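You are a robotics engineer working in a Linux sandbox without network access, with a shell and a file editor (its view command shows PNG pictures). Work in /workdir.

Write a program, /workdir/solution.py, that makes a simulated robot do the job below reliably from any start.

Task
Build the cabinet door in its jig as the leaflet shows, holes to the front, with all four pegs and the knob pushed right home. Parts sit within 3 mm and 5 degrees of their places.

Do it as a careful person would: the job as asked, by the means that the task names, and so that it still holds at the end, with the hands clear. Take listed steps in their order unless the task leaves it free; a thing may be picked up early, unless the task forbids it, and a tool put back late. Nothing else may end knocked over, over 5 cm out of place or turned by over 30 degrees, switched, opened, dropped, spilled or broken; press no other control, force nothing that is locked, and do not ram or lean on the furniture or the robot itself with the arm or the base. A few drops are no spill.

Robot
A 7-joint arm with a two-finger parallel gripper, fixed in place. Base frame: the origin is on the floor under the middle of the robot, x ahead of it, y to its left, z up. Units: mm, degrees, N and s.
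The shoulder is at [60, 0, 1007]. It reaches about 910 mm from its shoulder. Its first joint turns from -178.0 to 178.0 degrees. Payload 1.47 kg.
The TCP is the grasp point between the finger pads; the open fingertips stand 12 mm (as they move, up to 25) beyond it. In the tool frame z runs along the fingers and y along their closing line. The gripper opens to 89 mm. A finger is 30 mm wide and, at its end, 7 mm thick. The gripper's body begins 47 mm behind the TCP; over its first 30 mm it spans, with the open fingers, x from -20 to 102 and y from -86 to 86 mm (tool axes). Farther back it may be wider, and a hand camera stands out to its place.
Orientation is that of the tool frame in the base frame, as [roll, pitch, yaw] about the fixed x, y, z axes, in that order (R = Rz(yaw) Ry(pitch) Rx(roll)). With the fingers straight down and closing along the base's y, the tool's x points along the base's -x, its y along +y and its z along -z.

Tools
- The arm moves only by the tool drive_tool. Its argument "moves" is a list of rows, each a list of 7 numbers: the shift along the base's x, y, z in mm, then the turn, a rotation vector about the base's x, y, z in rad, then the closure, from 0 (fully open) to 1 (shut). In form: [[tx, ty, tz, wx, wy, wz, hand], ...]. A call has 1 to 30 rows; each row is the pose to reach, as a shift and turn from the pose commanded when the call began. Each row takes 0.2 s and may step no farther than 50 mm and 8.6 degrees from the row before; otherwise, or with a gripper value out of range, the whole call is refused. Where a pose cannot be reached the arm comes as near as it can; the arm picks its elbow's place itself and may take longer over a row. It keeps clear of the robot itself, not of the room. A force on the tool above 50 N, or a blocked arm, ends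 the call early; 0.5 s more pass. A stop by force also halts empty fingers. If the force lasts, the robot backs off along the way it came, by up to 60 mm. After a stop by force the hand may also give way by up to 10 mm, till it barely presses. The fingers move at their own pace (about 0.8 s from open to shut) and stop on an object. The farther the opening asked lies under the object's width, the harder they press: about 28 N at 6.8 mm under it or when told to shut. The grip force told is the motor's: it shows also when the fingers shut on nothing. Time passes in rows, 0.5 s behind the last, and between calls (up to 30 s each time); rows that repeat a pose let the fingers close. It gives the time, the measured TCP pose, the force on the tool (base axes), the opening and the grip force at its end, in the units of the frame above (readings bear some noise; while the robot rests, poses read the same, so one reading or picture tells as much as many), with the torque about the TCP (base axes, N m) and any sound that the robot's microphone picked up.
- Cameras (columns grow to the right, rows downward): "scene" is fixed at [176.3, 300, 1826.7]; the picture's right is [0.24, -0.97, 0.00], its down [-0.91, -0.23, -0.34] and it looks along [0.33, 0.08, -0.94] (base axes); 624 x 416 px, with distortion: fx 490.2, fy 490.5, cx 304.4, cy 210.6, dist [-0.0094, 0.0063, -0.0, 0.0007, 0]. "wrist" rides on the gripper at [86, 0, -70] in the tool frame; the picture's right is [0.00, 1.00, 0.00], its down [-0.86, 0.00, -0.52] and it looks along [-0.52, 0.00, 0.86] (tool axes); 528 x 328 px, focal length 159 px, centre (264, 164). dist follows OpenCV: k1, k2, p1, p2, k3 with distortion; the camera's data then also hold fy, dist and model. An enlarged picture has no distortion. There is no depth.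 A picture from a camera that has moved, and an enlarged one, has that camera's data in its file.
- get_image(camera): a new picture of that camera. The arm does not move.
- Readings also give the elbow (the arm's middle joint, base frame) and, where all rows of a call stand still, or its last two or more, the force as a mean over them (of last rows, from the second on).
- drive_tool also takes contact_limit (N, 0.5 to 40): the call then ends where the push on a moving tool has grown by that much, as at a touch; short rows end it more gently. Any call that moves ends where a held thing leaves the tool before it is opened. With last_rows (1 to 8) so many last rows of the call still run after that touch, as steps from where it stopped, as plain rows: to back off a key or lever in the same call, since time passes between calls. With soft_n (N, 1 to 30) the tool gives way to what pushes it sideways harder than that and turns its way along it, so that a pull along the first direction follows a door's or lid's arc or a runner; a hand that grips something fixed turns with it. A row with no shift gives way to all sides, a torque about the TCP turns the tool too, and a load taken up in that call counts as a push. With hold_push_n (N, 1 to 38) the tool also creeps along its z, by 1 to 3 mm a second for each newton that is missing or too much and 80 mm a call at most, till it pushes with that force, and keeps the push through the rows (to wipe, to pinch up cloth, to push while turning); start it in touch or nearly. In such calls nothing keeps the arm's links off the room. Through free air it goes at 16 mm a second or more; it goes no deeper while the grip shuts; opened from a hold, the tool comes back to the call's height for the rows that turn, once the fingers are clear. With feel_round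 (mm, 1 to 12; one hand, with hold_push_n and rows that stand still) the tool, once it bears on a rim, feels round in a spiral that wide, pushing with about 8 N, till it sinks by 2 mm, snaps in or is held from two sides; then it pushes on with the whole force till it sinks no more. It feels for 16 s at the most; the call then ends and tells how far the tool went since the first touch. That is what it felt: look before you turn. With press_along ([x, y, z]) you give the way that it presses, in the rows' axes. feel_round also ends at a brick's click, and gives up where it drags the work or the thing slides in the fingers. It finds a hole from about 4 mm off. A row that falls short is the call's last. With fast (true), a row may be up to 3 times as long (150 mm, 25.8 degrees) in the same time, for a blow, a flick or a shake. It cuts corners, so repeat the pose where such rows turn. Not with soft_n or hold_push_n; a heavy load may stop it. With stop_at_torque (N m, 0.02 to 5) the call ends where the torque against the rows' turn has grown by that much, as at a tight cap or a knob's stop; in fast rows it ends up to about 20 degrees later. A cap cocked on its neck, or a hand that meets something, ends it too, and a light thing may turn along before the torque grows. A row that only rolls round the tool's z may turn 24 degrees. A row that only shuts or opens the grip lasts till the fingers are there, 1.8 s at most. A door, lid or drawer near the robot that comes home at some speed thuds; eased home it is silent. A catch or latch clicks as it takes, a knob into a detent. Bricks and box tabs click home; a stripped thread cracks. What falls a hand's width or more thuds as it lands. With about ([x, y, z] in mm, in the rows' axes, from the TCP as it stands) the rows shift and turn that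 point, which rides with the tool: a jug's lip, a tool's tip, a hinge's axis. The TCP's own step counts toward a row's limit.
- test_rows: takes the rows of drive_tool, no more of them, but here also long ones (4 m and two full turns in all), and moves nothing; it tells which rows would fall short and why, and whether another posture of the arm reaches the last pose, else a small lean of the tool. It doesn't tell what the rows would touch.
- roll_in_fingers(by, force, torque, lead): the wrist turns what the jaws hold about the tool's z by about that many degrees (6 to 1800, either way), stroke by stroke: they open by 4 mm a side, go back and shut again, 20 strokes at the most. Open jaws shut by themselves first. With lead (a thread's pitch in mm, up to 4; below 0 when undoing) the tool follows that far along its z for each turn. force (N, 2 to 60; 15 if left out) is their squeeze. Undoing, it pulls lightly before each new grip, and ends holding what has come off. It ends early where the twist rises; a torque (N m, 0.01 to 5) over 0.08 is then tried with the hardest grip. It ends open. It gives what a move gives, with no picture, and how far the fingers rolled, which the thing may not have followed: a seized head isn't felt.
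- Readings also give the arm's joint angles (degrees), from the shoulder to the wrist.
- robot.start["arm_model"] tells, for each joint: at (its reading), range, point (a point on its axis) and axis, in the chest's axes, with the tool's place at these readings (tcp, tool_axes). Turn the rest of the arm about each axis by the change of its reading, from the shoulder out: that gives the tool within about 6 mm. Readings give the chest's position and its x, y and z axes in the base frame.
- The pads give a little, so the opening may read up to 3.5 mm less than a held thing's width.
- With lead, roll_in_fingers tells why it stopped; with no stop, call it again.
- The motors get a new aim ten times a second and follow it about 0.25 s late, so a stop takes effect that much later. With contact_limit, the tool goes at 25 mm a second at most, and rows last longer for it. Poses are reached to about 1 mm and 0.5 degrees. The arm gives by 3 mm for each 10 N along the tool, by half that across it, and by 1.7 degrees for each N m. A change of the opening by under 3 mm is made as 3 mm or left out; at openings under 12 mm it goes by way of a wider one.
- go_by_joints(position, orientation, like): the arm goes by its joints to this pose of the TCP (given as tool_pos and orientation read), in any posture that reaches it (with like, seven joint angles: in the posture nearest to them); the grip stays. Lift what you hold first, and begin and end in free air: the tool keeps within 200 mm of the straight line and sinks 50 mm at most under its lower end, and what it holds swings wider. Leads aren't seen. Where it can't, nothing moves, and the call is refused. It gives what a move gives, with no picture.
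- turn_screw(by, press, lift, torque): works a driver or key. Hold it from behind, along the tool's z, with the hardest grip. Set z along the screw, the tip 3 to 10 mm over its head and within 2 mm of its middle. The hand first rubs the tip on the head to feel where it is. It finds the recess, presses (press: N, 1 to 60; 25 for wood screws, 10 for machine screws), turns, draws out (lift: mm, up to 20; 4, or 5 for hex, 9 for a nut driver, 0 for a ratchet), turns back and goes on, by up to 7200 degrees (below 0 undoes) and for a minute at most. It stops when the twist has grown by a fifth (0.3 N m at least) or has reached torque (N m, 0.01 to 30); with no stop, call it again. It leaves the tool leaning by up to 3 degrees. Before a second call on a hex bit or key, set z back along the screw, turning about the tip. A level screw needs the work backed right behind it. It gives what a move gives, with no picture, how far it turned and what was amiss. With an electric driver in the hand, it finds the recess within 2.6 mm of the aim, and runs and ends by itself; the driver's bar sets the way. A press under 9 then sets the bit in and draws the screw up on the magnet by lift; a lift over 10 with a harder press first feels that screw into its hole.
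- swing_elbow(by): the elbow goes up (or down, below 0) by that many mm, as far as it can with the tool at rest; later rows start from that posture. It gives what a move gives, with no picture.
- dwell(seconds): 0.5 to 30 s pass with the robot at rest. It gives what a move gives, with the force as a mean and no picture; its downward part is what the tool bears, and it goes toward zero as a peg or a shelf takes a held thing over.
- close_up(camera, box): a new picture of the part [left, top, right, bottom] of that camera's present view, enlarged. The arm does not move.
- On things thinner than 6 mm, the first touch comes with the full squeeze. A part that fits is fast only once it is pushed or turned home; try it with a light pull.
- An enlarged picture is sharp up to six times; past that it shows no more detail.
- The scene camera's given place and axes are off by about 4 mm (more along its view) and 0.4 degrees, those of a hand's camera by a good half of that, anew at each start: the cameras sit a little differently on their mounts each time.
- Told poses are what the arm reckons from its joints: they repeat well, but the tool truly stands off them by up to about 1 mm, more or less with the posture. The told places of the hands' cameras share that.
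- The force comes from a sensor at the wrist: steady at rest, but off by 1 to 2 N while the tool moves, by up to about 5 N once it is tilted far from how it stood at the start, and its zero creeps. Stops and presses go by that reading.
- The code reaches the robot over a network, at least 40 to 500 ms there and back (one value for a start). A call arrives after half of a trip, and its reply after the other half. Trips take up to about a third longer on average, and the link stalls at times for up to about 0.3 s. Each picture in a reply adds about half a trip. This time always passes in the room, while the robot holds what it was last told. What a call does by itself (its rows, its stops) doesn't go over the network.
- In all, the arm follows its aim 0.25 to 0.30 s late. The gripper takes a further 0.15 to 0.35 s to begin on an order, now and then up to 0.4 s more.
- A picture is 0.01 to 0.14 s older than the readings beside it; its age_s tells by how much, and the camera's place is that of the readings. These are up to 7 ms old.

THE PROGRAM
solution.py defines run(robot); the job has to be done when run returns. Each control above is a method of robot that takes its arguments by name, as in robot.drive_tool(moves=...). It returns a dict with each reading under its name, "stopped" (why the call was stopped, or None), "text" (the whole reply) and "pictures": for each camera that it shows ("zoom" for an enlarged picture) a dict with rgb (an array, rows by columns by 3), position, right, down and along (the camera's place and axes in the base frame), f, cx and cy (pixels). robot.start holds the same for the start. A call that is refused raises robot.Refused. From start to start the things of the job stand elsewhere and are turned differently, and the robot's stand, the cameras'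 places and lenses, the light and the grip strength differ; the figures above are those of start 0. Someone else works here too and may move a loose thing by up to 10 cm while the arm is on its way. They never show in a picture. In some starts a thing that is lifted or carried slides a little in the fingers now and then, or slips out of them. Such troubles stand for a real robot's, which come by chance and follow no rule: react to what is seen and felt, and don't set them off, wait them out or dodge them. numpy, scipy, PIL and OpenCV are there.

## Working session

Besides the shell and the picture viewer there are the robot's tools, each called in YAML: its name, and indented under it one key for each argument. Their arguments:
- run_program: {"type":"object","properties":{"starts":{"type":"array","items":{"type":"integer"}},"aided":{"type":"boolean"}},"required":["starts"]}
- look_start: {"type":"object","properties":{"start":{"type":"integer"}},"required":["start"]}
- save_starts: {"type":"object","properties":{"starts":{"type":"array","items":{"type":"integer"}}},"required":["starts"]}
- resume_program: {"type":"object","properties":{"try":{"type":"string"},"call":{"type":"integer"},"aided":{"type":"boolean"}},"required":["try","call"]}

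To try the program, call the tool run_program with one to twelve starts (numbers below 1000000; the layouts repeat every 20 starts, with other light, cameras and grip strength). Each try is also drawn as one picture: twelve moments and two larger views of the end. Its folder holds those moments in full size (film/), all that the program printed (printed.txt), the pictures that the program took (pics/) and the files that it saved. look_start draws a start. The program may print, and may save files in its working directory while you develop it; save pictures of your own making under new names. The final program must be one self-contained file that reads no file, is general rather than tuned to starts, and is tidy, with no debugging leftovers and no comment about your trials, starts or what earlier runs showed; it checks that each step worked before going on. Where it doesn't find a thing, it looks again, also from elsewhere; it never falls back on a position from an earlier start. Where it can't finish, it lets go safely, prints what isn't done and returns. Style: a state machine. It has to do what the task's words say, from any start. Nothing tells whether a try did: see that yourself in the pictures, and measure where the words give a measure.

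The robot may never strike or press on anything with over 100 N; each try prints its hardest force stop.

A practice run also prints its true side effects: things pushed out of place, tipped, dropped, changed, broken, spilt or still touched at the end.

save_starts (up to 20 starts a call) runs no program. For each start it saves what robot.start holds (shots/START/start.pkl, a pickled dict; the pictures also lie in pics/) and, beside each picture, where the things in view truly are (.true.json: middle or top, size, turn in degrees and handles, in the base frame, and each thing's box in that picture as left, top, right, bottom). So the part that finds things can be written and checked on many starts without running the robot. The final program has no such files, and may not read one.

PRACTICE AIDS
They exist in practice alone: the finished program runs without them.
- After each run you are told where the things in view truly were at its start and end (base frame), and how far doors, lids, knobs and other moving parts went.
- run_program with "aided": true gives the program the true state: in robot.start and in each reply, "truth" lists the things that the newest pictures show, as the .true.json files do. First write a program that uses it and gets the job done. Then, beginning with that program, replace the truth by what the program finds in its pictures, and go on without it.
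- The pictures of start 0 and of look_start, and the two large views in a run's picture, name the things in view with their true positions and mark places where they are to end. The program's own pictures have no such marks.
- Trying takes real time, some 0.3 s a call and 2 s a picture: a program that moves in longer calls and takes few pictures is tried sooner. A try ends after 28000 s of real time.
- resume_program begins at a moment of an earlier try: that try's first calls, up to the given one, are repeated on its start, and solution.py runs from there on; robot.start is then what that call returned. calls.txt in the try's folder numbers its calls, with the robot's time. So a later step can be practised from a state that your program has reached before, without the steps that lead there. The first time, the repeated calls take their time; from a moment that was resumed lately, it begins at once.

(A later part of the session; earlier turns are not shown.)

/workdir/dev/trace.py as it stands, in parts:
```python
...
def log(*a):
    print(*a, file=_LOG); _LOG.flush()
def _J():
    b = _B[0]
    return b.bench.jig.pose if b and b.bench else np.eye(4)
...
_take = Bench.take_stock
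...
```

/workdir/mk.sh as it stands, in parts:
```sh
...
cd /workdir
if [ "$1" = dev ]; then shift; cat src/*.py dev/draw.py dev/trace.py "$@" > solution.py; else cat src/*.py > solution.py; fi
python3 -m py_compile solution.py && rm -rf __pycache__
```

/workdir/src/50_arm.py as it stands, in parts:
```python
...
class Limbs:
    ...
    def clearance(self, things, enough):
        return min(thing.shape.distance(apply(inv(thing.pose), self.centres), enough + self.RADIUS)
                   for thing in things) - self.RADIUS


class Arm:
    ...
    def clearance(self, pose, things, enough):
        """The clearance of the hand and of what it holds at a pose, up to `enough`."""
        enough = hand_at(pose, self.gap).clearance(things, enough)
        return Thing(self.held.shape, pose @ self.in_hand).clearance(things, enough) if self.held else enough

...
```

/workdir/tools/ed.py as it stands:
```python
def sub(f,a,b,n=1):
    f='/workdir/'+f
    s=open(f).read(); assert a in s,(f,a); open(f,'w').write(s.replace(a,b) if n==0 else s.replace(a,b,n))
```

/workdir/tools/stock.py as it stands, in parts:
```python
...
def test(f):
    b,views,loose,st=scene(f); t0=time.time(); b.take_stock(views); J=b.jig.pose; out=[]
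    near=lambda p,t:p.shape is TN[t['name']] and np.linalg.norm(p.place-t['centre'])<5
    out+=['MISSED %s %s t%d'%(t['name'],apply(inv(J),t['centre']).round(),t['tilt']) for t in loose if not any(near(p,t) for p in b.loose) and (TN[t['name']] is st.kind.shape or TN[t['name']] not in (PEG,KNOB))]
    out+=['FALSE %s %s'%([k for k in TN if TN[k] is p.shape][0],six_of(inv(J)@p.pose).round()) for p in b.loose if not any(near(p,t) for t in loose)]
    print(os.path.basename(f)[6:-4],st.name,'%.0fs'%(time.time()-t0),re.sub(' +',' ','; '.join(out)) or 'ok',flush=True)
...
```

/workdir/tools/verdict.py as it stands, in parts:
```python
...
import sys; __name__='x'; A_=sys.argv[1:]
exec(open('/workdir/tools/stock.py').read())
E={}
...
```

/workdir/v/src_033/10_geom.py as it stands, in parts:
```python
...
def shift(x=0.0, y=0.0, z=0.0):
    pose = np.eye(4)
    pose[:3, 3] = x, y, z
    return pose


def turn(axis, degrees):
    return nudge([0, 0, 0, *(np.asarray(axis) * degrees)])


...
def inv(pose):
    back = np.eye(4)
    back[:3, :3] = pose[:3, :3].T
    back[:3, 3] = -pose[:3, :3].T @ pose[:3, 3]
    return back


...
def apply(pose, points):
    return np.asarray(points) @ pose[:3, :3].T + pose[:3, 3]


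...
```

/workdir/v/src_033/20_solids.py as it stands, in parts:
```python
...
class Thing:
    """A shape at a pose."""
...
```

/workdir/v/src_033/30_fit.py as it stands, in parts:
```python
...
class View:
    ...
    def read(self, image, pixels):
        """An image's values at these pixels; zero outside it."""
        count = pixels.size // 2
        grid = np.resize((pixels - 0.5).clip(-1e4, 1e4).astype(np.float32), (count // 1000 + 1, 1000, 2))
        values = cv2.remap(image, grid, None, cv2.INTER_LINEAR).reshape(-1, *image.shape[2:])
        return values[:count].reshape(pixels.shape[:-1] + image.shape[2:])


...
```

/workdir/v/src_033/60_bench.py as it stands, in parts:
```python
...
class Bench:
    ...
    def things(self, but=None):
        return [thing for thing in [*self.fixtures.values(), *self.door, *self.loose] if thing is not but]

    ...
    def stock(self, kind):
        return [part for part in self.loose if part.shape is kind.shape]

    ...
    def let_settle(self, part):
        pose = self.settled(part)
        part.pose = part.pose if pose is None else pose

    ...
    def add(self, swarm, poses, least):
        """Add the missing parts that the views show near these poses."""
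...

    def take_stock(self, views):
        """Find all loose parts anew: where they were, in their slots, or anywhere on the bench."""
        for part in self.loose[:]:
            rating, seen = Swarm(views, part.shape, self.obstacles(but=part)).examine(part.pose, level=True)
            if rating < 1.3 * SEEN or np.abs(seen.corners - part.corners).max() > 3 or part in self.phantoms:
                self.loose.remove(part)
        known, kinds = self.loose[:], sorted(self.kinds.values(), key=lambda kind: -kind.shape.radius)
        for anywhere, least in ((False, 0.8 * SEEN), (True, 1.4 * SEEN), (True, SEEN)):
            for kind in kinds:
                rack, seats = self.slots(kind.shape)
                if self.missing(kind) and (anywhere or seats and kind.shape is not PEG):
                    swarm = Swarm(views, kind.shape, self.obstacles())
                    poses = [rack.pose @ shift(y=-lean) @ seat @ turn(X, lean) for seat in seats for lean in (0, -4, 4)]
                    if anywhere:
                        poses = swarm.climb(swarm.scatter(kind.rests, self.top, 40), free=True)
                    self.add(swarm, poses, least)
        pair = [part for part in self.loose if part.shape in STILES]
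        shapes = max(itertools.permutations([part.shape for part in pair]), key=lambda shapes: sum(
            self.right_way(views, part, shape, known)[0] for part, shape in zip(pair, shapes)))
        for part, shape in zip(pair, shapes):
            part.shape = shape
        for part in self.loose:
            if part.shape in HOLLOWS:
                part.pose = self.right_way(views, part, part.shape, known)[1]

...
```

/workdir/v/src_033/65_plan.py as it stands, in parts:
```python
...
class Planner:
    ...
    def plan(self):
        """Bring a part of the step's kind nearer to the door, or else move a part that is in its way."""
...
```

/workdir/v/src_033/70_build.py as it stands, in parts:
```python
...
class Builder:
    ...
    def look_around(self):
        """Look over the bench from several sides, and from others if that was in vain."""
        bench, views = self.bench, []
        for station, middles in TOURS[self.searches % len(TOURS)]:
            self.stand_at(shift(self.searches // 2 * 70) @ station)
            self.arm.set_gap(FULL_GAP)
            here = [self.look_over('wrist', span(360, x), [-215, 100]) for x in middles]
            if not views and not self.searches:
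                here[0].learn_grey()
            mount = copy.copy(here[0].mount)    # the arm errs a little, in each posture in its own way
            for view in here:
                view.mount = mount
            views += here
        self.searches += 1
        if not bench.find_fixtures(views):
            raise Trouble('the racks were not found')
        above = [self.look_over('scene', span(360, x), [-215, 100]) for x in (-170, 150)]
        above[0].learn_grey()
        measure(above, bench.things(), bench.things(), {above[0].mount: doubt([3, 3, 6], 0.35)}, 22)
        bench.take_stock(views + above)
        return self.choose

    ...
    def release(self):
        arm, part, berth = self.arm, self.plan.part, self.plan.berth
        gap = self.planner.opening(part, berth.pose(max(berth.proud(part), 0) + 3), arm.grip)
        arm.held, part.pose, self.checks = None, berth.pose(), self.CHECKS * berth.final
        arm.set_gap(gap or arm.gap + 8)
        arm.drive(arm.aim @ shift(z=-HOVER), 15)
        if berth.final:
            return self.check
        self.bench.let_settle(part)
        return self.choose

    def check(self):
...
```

```bash
cd /workdir && cat tools/moved.py tools/drops.py; python3 tools/moved.py 031 032 033 2>&1 | tail; python3 tools/drops.py 2>&1 | tail -40
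```

```text
# parts that moved while the hand was far from them
import pickle,glob,sys,numpy as np
def recs(run):
    for f in sorted(glob.glob(f'{run}/rec*.pkl'),key=lambda s:int(s.split('rec')[-1][:-4])):
        with open(f,'rb') as h:
            while 1:
                try: yield pickle.load(h)
                except Exception: break
for p in sys.argv[1:]:
  for run in sorted(glob.glob(f'/workdir/runs/{p}*')):
    last={}; drop=-99
    for n,r in enumerate(recs(run)):
        r=r[2] if isinstance(r,tuple) else r
        if 'left the tool' in r.get('text',''): break
        for t in r.get('truth') or []:
            if t['name'] in('hinge stile','knob stile','wooden knob','middle rail','leaflet') and 'tool_pos' in r:
                c=np.array(t['centre']); o=last.get(t['name'])
                if o is not None and np.linalg.norm(c-o)>6 and abs(c[2]-o[2])<3 and np.linalg.norm(c-r['tool_pos'])>110: print(run[-12:],n,t['name'],o,c)
                last[t['name']]=c
import glob,re
n=0;carries={}
for f in sorted(glob.glob('runs/0*/log.txt')):
    L=open(f).read().splitlines(); 
    if any('own release' in l for l in L): continue
    st='';k=0;t0=0
    for i,l in enumerate(L):
        if l.startswith('== '): st=' '.join(l.split('cpu')[0].split()[1:])
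        if l.startswith('== grasp'): p=st.split()[-1]; carries[p]=carries.get(p,0)+1
        m=re.match(r'   #(\d+) t(\d+).*-> \[([^\]]*)\]',l)
        if m and 'left the tool' in l: print(f.split('/')[1],st,m.group(3).split())
    n+=1
print(n,carries)
033_start254 436 knob stile [591. 378. 957.] [598. 385. 958.]
033_start254 449 knob stile [597. 384. 958.] [591. 378. 957.]
033_start256 315 knob stile [484. 485. 957.] [490. 492. 958.]
033_start256 327 knob stile [489. 490. 958.] [484. 485. 957.]
033_start256 354 knob stile [484. 485. 957.] [491. 492. 958.]
033_start256 368 knob stile [489. 490. 958.] [484. 485. 957.]
033_start256 406 middle rail [488. 489. 881.] [484. 484. 880.]
033_start257 341 knob stile [489. 491. 958.] [484. 485. 957.]
033_start257 381 knob stile [488. 490. 958.] [483. 485. 957.]
033_start257 440 knob stile [489. 491. 958.] [483. 485. 957.]
011_start0 fit hinge stile ['0.8', '-49.9', '135.7']
014_start6 grasp hinge stile ['4.8', '-75.8', '84.']
016_start6 carry lower left peg ['-84.2', '-97.8', '203.7']
016_start6 carry upper right peg ['-51.3', '-116.9', '204.8']
017_start14 grasp hinge stile ['-17.3', '-80.9', '83.8']
017_start3 carry hinge stile ['0.', '-49.4', '135.7']
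017_start4 carry hinge stile ['13.1', '-84.1', '109.5']
023_start23 carry knob stile ['-3.7', '-72.4', '201.6']
023_start25 carry knob stile ['-4.9', '-65.', '227.1']
023_start25 carry knob stile ['0.6', '-114.3', '340.4']
026_start100 carry left rail ['-127.6', '-50.1', '222.7']
026_start100 carry upper left peg ['-89.8', '-114.2', '210.8']
026_start100 carry knob ['365.9', '-147.5', '118.6']
026_start100 carry knob ['43.6', '-107.6', '235.5']
026_start112 carry knob stile ['0.3', '-50.3', '260.3']
026_start116 carry hinge stile ['-0.8', '-50.4', '118.5']
026_start116 carry knob ['381.', '-120.9', '93.4']
026_start117 carry knob ['4.', '-125.5', '99.4']
027_start117 carry left panel ['264.3', '-45.3', '279.']
028_start141 carry lower left peg ['21.4', '-127.5', '184.4']
028_start141 carry upper right peg ['110.8', '-131.1', '89.3']
028_start141 carry knob ['100.7', '-116.2', '59.9']
028_start145 carry left rail ['-127.4', '-49.8', '222.7']
028_start145 carry knob stile ['3.', '-98.5', '188.']
028_start145 carry knob stile ['2.5', '-76.7', '208.1']
028_start150 grasp right rail ['-245.5', '19.7', '172.3']
028_start150 carry upper left peg ['157.7', '-114.9', '127.7']
029_start157 approach left panel ['161.3', '-55.', '258.']
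029_start157 fit knob ['100.4', '-145.9', '69.9']
029_start163 carry left panel ['-64.1', '-50.6', '333.6']
032_start223 carry left panel ['-45.', '-50.1', '322.6']
033_start253 carry knob stile ['-4.9', '-125.4', '166.3']
92 {'stile': 145, 'rail': 204, 'panel': 130, 'peg': 241, 'knob': 70}
```

```bash
cd /workdir && python3 - <<'E'
exec(open('tools/ed.py').read())
sub('src/60_bench.py','''    def take_stock(self, views):
        """Find all loose parts anew: where they were, in their slots, or anywhere on the bench."""''','''    def take_stock(self, views, doubted):
        """Find all loose parts anew: where they were (but a doubted one), in their slots, or anywhere on the bench."""''')
sub('src/60_bench.py',"> 3 or part in self.phantoms:","> 3 or part is doubted:")
sub('src/70_build.py',"bench.take_stock(views + above)","bench.take_stock(views + above, self.plan and self.plan.part)")
sub('src/70_build.py',"""        self.bench.let_settle(part)
        return self.choose
""","""        self.bench.let_settle(part)
        return self.look_around if self.planner.failed else self.choose
""")
sub('dev/trace.py',"def take_stock(self, views):\n    old = self.loose[:]\n    _take(self, views)","def take_stock(self, views, doubted):\n    old = self.loose[:]\n    _take(self, views, doubted)")
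sub('tools/stock.py',"b.take_stock(views)","b.take_stock(views,None)")
E
cat > dev/belief.py <<'E'
# ======================= dev: a part is not where it was last seen =======================
_G = {'rng': None, 'done': set()}
_approach = Builder.approach
@functools.wraps(_approach)
def approach(self):
    if _G['rng'] is None:
        _G['rng'] = np.random.default_rng(int(np.asarray(self.arm.robot.start['pictures']['scene']['rgb']).sum()) % 100000)
    rng = _G['rng']
    if self.step.name in ('hinge stile', 'knob stile', 'knob', 'upper right peg') and self.step not in _G['done']:
        _G['done'].add(self.step)
        part = self.bench.stock(self.step.kind)[0]
        for _ in range(300):
            d = rng.uniform(25, 100) * turn(Z, rng.uniform(0, 360))[:3, 0]
            pose = shift(*d) @ part.pose
            if Thing(part.shape, shift(z=1) @ pose).clearance(self.bench.things(but=part), 3) > 0 and apply(inv(_J()), pose[:3, 3])[1] > -190:
                part.pose = pose; log('** own release: belief of', self.step.name, 'moved by', (d @ _J()[:3, :3]).round()); break
    return _approach(self)
Builder.approach = approach
E
./mk.sh dev dev/belief.py; export OMP_NUM_THREADS=1; python3 tools/smoke.py 028_start148 2>&1 | tail -1
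```

```text
smoke ok up to call 31 AssertionError((31, 'close_up', 'drive_tool'))
```

run_program:
  starts: [260,263,265,270,271,279]
  aided: true

```text
start 260: the program ran to its end; ended at 890 s after 550 calls; force stops 0; side effects: none; picture: runs/034_start260/film.png
truly, at the start (base frame, mm): hinge stile middle [404.0, 416.0, 762.0], turned -43.0 degrees; knob stile middle [344.0, 390.0, 762.0], turned -48.0 degrees; end rail middle [212.0, 559.0, 829.0], turned -45.0 degrees; middle rail middle [269.0, 615.0, 829.0], turned -45.0 degrees; end rail middle [325.0, 672.0, 829.0], turned 135.0 degrees; door panel middle [636.0, 269.0, 808.0], turned -45.0 degrees; door panel middle [686.0, 318.0, 808.0], turned -45.0 degrees; square peg middle [527.0, 244.0, 766.0], turned -45.0 degrees; square peg middle [550.0, 215.0, 766.0], turned -43.0 degrees; square peg middle [583.0, 187.0, 766.0], turned -45.0 degrees; square peg middle [607.0, 159.0, 766.0], turned -42.0 degrees; wooden knob middle [649.0, 122.0, 772.0], turned -45.0 degrees
truly, at the end (base frame, mm): hinge stile middle [484.0, 484.0, 802.0], turned -45.0 degrees; knob stile middle [484.0, 485.0, 957.0], turned -45.0 degrees; end rail middle [394.0, 575.0, 880.0], turned -45.0 degrees; middle rail middle [484.0, 485.0, 880.0], turned -45.0 degrees; end rail middle [574.0, 394.0, 880.0], turned 135.0 degrees; door panel middle [439.0, 529.0, 879.0], turned 135.0 degrees; door panel middle [529.0, 439.0, 879.0], turned -45.0 degrees; square peg middle [386.0, 568.0, 950.0], turned -45.0 degrees; square peg middle [386.0, 567.0, 810.0], turned -45.0 degrees; square peg middle [567.0, 387.0, 950.0], turned -45.0 degrees; square peg middle [566.0, 387.0, 810.0], turned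 -45.0 degrees; wooden knob middle [521.0, 422.0, 961.0], turned -35.0 degrees
fit: the hinge stile has slid too far in the fingers
The door is built.

start 263: the program ran to its end; ended at 741 s after 459 calls; force stops 0; side effects: none; picture: runs/034_start263/film.png
truly, at the start (base frame, mm): hinge stile middle [433.0, 281.0, 762.0], turned -42.0 degrees; knob stile middle [371.0, 244.0, 762.0], turned -45.0 degrees; end rail middle [212.0, 417.0, 829.0], turned -45.0 degrees; middle rail middle [269.0, 474.0, 829.0], turned -45.0 degrees; end rail middle [325.0, 530.0, 829.0], turned 135.0 degrees; door panel middle [636.0, 127.0, 808.0], turned -45.0 degrees; door panel middle [686.0, 177.0, 808.0], turned -45.0 degrees; square peg middle [526.0, 104.0, 766.0], turned -39.0 degrees; square peg middle [566.0, 61.0, 766.0], turned -46.0 degrees; square peg middle [583.0, 46.0, 766.0], turned -45.0 degrees; square peg middle [612.0, 18.0, 766.0], turned -45.0 degrees; wooden knob middle [649.0, -20.0, 772.0], turned -45.0 degrees
truly, at the end (base frame, mm): hinge stile middle [484.0, 343.0, 802.0], turned -45.0 degrees; knob stile middle [484.0, 343.0, 957.0], turned -45.0 degrees; end rail middle [394.0, 433.0, 880.0], turned -45.0 degrees; middle rail middle [484.0, 343.0, 880.0], turned -45.0 degrees; end rail middle [574.0, 253.0, 880.0], turned 135.0 degrees; door panel middle [439.0, 388.0, 879.0], turned -45.0 degrees; door panel middle [529.0, 298.0, 879.0], turned -45.0 degrees; square peg middle [567.0, 245.0, 810.0], turned -45.0 degrees; square peg middle [387.0, 425.0, 950.0], turned -45.0 degrees; square peg middle [567.0, 245.0, 950.0], turned -45.0 degrees; square peg middle [386.0, 425.0, 810.0], turned 135.0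 degrees; wooden knob middle [521.0, 281.0, 961.0], turned 135.0 degrees
The door is built.

start 265: the program ran to its end; ended at 767 s after 484 calls; force stops 0; side effects: none; picture: runs/034_start265/film.png
truly, at the start (base frame, mm): hinge stile middle [355.0, 280.0, 762.0], turned -51.0 degrees; knob stile middle [304.0, 226.0, 762.0], turned -44.0 degrees; end rail middle [141.0, 417.0, 829.0], turned -45.0 degrees; middle rail middle [198.0, 474.0, 829.0], turned -45.0 degrees; end rail middle [254.0, 530.0, 829.0], turned 135.0 degrees; door panel middle [566.0, 127.0, 808.0], turned -45.0 degrees; door panel middle [615.0, 177.0, 808.0], turned -45.0 degrees; square peg middle [456.0, 103.0, 766.0], turned -45.0 degrees; square peg middle [489.0, 69.0, 766.0], turned -47.0 degrees; square peg middle [510.0, 46.0, 766.0], turned -46.0 degrees; square peg middle [549.0, 14.0, 766.0], turned -43.0 degrees; wooden knob middle [612.0, -81.0, 751.0], turned 140.0 degrees
truly, at the end (base frame, mm): hinge stile middle [413.0, 343.0, 802.0], turned -45.0 degrees; knob stile middle [413.0, 343.0, 957.0], turned -45.0 degrees; end rail middle [323.0, 433.0, 880.0], turned -45.0 degrees; middle rail middle [413.0, 343.0, 880.0], turned -45.0 degrees; end rail middle [503.0, 253.0, 880.0], turned 135.0 degrees; door panel middle [368.0, 388.0, 879.0], turned -45.0 degrees; door panel middle [458.0, 298.0, 879.0], turned -45.0 degrees; square peg middle [316.0, 426.0, 950.0], turned -45.0 degrees; square peg middle [496.0, 246.0, 950.0], turned 134.0 degrees; square peg middle [496.0, 245.0, 810.0], turned -45.0 degrees; square peg middle [315.0, 425.0, 810.0], turned 135.0 degrees; wooden knob middle [450.0, 281.0, 961.0], turned -45.0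 degrees
The door is built.

start 270: the program ran to its end; ended at 795 s after 502 calls; force stops 0; side effects: shk knob on the floor; picture: runs/034_start270/film.png
truly, at the start (base frame, mm): hinge stile middle [519.0, 43.0, 762.0], turned -90.0 degrees; knob stile middle [422.0, 65.0, 762.0], turned -92.0 degrees; end rail middle [445.0, 295.0, 829.0], turned -90.0 degrees; middle rail middle [525.0, 295.0, 829.0], turned -90.0 degrees; end rail middle [605.0, 295.0, 829.0], turned 90.0 degrees; door panel middle [540.0, -210.0, 808.0], turned -90.0 degrees; door panel middle [610.0, -210.0, 808.0], turned -90.0 degrees; square peg middle [444.0, -139.0, 766.0], turned -90.0 degrees; square peg middle [447.0, -175.0, 766.0], turned -94.0 degrees; square peg middle [444.0, -211.0, 766.0], turned -99.0 degrees; square peg middle [441.0, -281.0, 766.0], turned -91.0 degrees; wooden knob middle [439.0, -394.0, 751.0], turned 8.0 degrees
truly, at the end (base frame, mm): hinge stile middle [585.0, 50.0, 802.0], turned -90.0 degrees; knob stile middle [585.0, 49.0, 957.0], turned -90.0 degrees; end rail middle [585.0, 177.0, 880.0], turned -90.0 degrees; middle rail middle [585.0, 49.0, 880.0], turned -90.0 degrees; end rail middle [585.0, -78.0, 880.0], turned 90.0 degrees; door panel middle [585.0, 113.0, 879.0], turned -90.0 degrees; door panel middle [585.0, -15.0, 879.0], turned -90.0 degrees; square peg middle [574.0, -78.0, 810.0], turned -90.0 degrees; square peg middle [574.0, 177.0, 810.0], turned 90.0 degrees; square peg middle [574.0, 177.0, 950.0], turned -90.0 degrees; square peg middle [575.0, -78.0, 950.0], turned -90.0 degrees
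carry: the part has left the fingers
Not done: knob

start 271: the program ran to its end; ended at 741 s after 443 calls; force stops 0; side effects: none; picture: runs/034_start271/film.png
truly, at the start (base frame, mm): hinge stile middle [375.0, 238.0, 762.0], turned -45.0 degrees; knob stile middle [305.0, 213.0, 762.0], turned -43.0 degrees; end rail middle [177.0, 382.0, 829.0], turned -45.0 degrees; middle rail middle [233.0, 438.0, 829.0], turned -45.0 degrees; end rail middle [290.0, 495.0, 829.0], turned 135.0 degrees; door panel middle [601.0, 92.0, 808.0], turned -45.0 degrees; door panel middle [651.0, 142.0, 808.0], turned -45.0 degrees; square peg middle [491.0, 67.0, 766.0], turned -45.0 degrees; square peg middle [518.0, 43.0, 766.0], turned -54.0 degrees; square peg middle [556.0, 4.0, 766.0], turned -55.0 degrees; square peg middle [576.0, -18.0, 766.0], turned -45.0 degrees; wooden knob middle [664.0, -106.0, 751.0], turned 59.0 degrees
truly, at the end (base frame, mm): hinge stile middle [448.0, 308.0, 802.0], turned -45.0 degrees; knob stile middle [448.0, 308.0, 957.0], turned -45.0 degrees; end rail middle [358.0, 398.0, 880.0], turned -45.0 degrees; middle rail middle [448.0, 308.0, 880.0], turned -45.0 degrees; end rail middle [538.0, 218.0, 880.0], turned 135.0 degrees; door panel middle [403.0, 353.0, 879.0], turned -45.0 degrees; door panel middle [493.0, 263.0, 879.0], turned -45.0 degrees; square peg middle [350.0, 390.0, 950.0], turned -45.0 degrees; square peg middle [350.0, 391.0, 810.0], turned 135.0 degrees; square peg middle [531.0, 211.0, 950.0], turned -45.0 degrees; square peg middle [531.0, 210.0, 810.0], turned -45.0 degrees; wooden knob middle [485.0, 246.0, 961.0], turned -45.0 degrees
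The door is built.

start 279: the program ran to its end; ended at 668 s after 444 calls; force stops 0; side effects: none; picture: runs/034_start279/film.png
truly, at the start (base frame, mm): hinge stile middle [398.0, 295.0, 762.0], turned -41.0 degrees; knob stile middle [308.0, 257.0, 762.0], turned -49.0 degrees; end rail middle [177.0, 453.0, 829.0], turned -45.0 degrees; middle rail middle [233.0, 509.0, 829.0], turned -45.0 degrees; end rail middle [290.0, 566.0, 829.0], turned 135.0 degrees; door panel middle [601.0, 163.0, 808.0], turned -45.0 degrees; door panel middle [650.0, 212.0, 808.0], turned -45.0 degrees; square peg middle [496.0, 138.0, 766.0], turned -46.0 degrees; square peg middle [515.0, 113.0, 766.0], turned -49.0 degrees; square peg middle [550.0, 83.0, 766.0], turned -49.0 degrees; square peg middle [576.0, 53.0, 766.0], turned -45.0 degrees; wooden knob middle [671.0, -24.0, 751.0], turned 121.0 degrees
truly, at the end (base frame, mm): hinge stile middle [448.0, 378.0, 802.0], turned -45.0 degrees; knob stile middle [449.0, 378.0, 957.0], turned -45.0 degrees; end rail middle [358.0, 468.0, 880.0], turned -45.0 degrees; middle rail middle [448.0, 378.0, 880.0], turned -45.0 degrees; end rail middle [539.0, 288.0, 880.0], turned 135.0 degrees; door panel middle [403.0, 423.0, 879.0], turned -45.0 degrees; door panel middle [494.0, 333.0, 879.0], turned -45.0 degrees; square peg middle [531.0, 281.0, 950.0], turned -45.0 degrees; square peg middle [350.0, 461.0, 950.0], turned -45.0 degrees; square peg middle [351.0, 461.0, 810.0], turned 135.0 degrees; square peg middle [531.0, 281.0, 810.0], turned -45.0 degrees; wooden knob middle [485.0, 316.0, 961.0], turned 139.0 degrees
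The door is built.
```

```bash
cd /workdir; wc -l src/*; ls; ls runs 2>/dev/null | tail -20
```

```text
    77 src/10_geom.py
   151 src/20_solids.py
    81 src/25_kit.py
   216 src/30_fit.py
   165 src/32_spot.py
    39 src/35_hand.py
   143 src/37_leaflet.py
    97 src/40_kin.py
   249 src/50_arm.py
   181 src/60_bench.py
   341 src/65_plan.py
   458 src/70_build.py
  2198 total
data
dev
mk.sh
pics
runs
shots
solution.py
src
start0
tools
v
032_start224
032_start226
032_start227
032_start228
032_start229
033_start240
033_start241
033_start242
033_start249
033_start252
033_start253
033_start254
033_start256
033_start257
034_start260
034_start263
034_start265
034_start270
034_start271
034_start279
```

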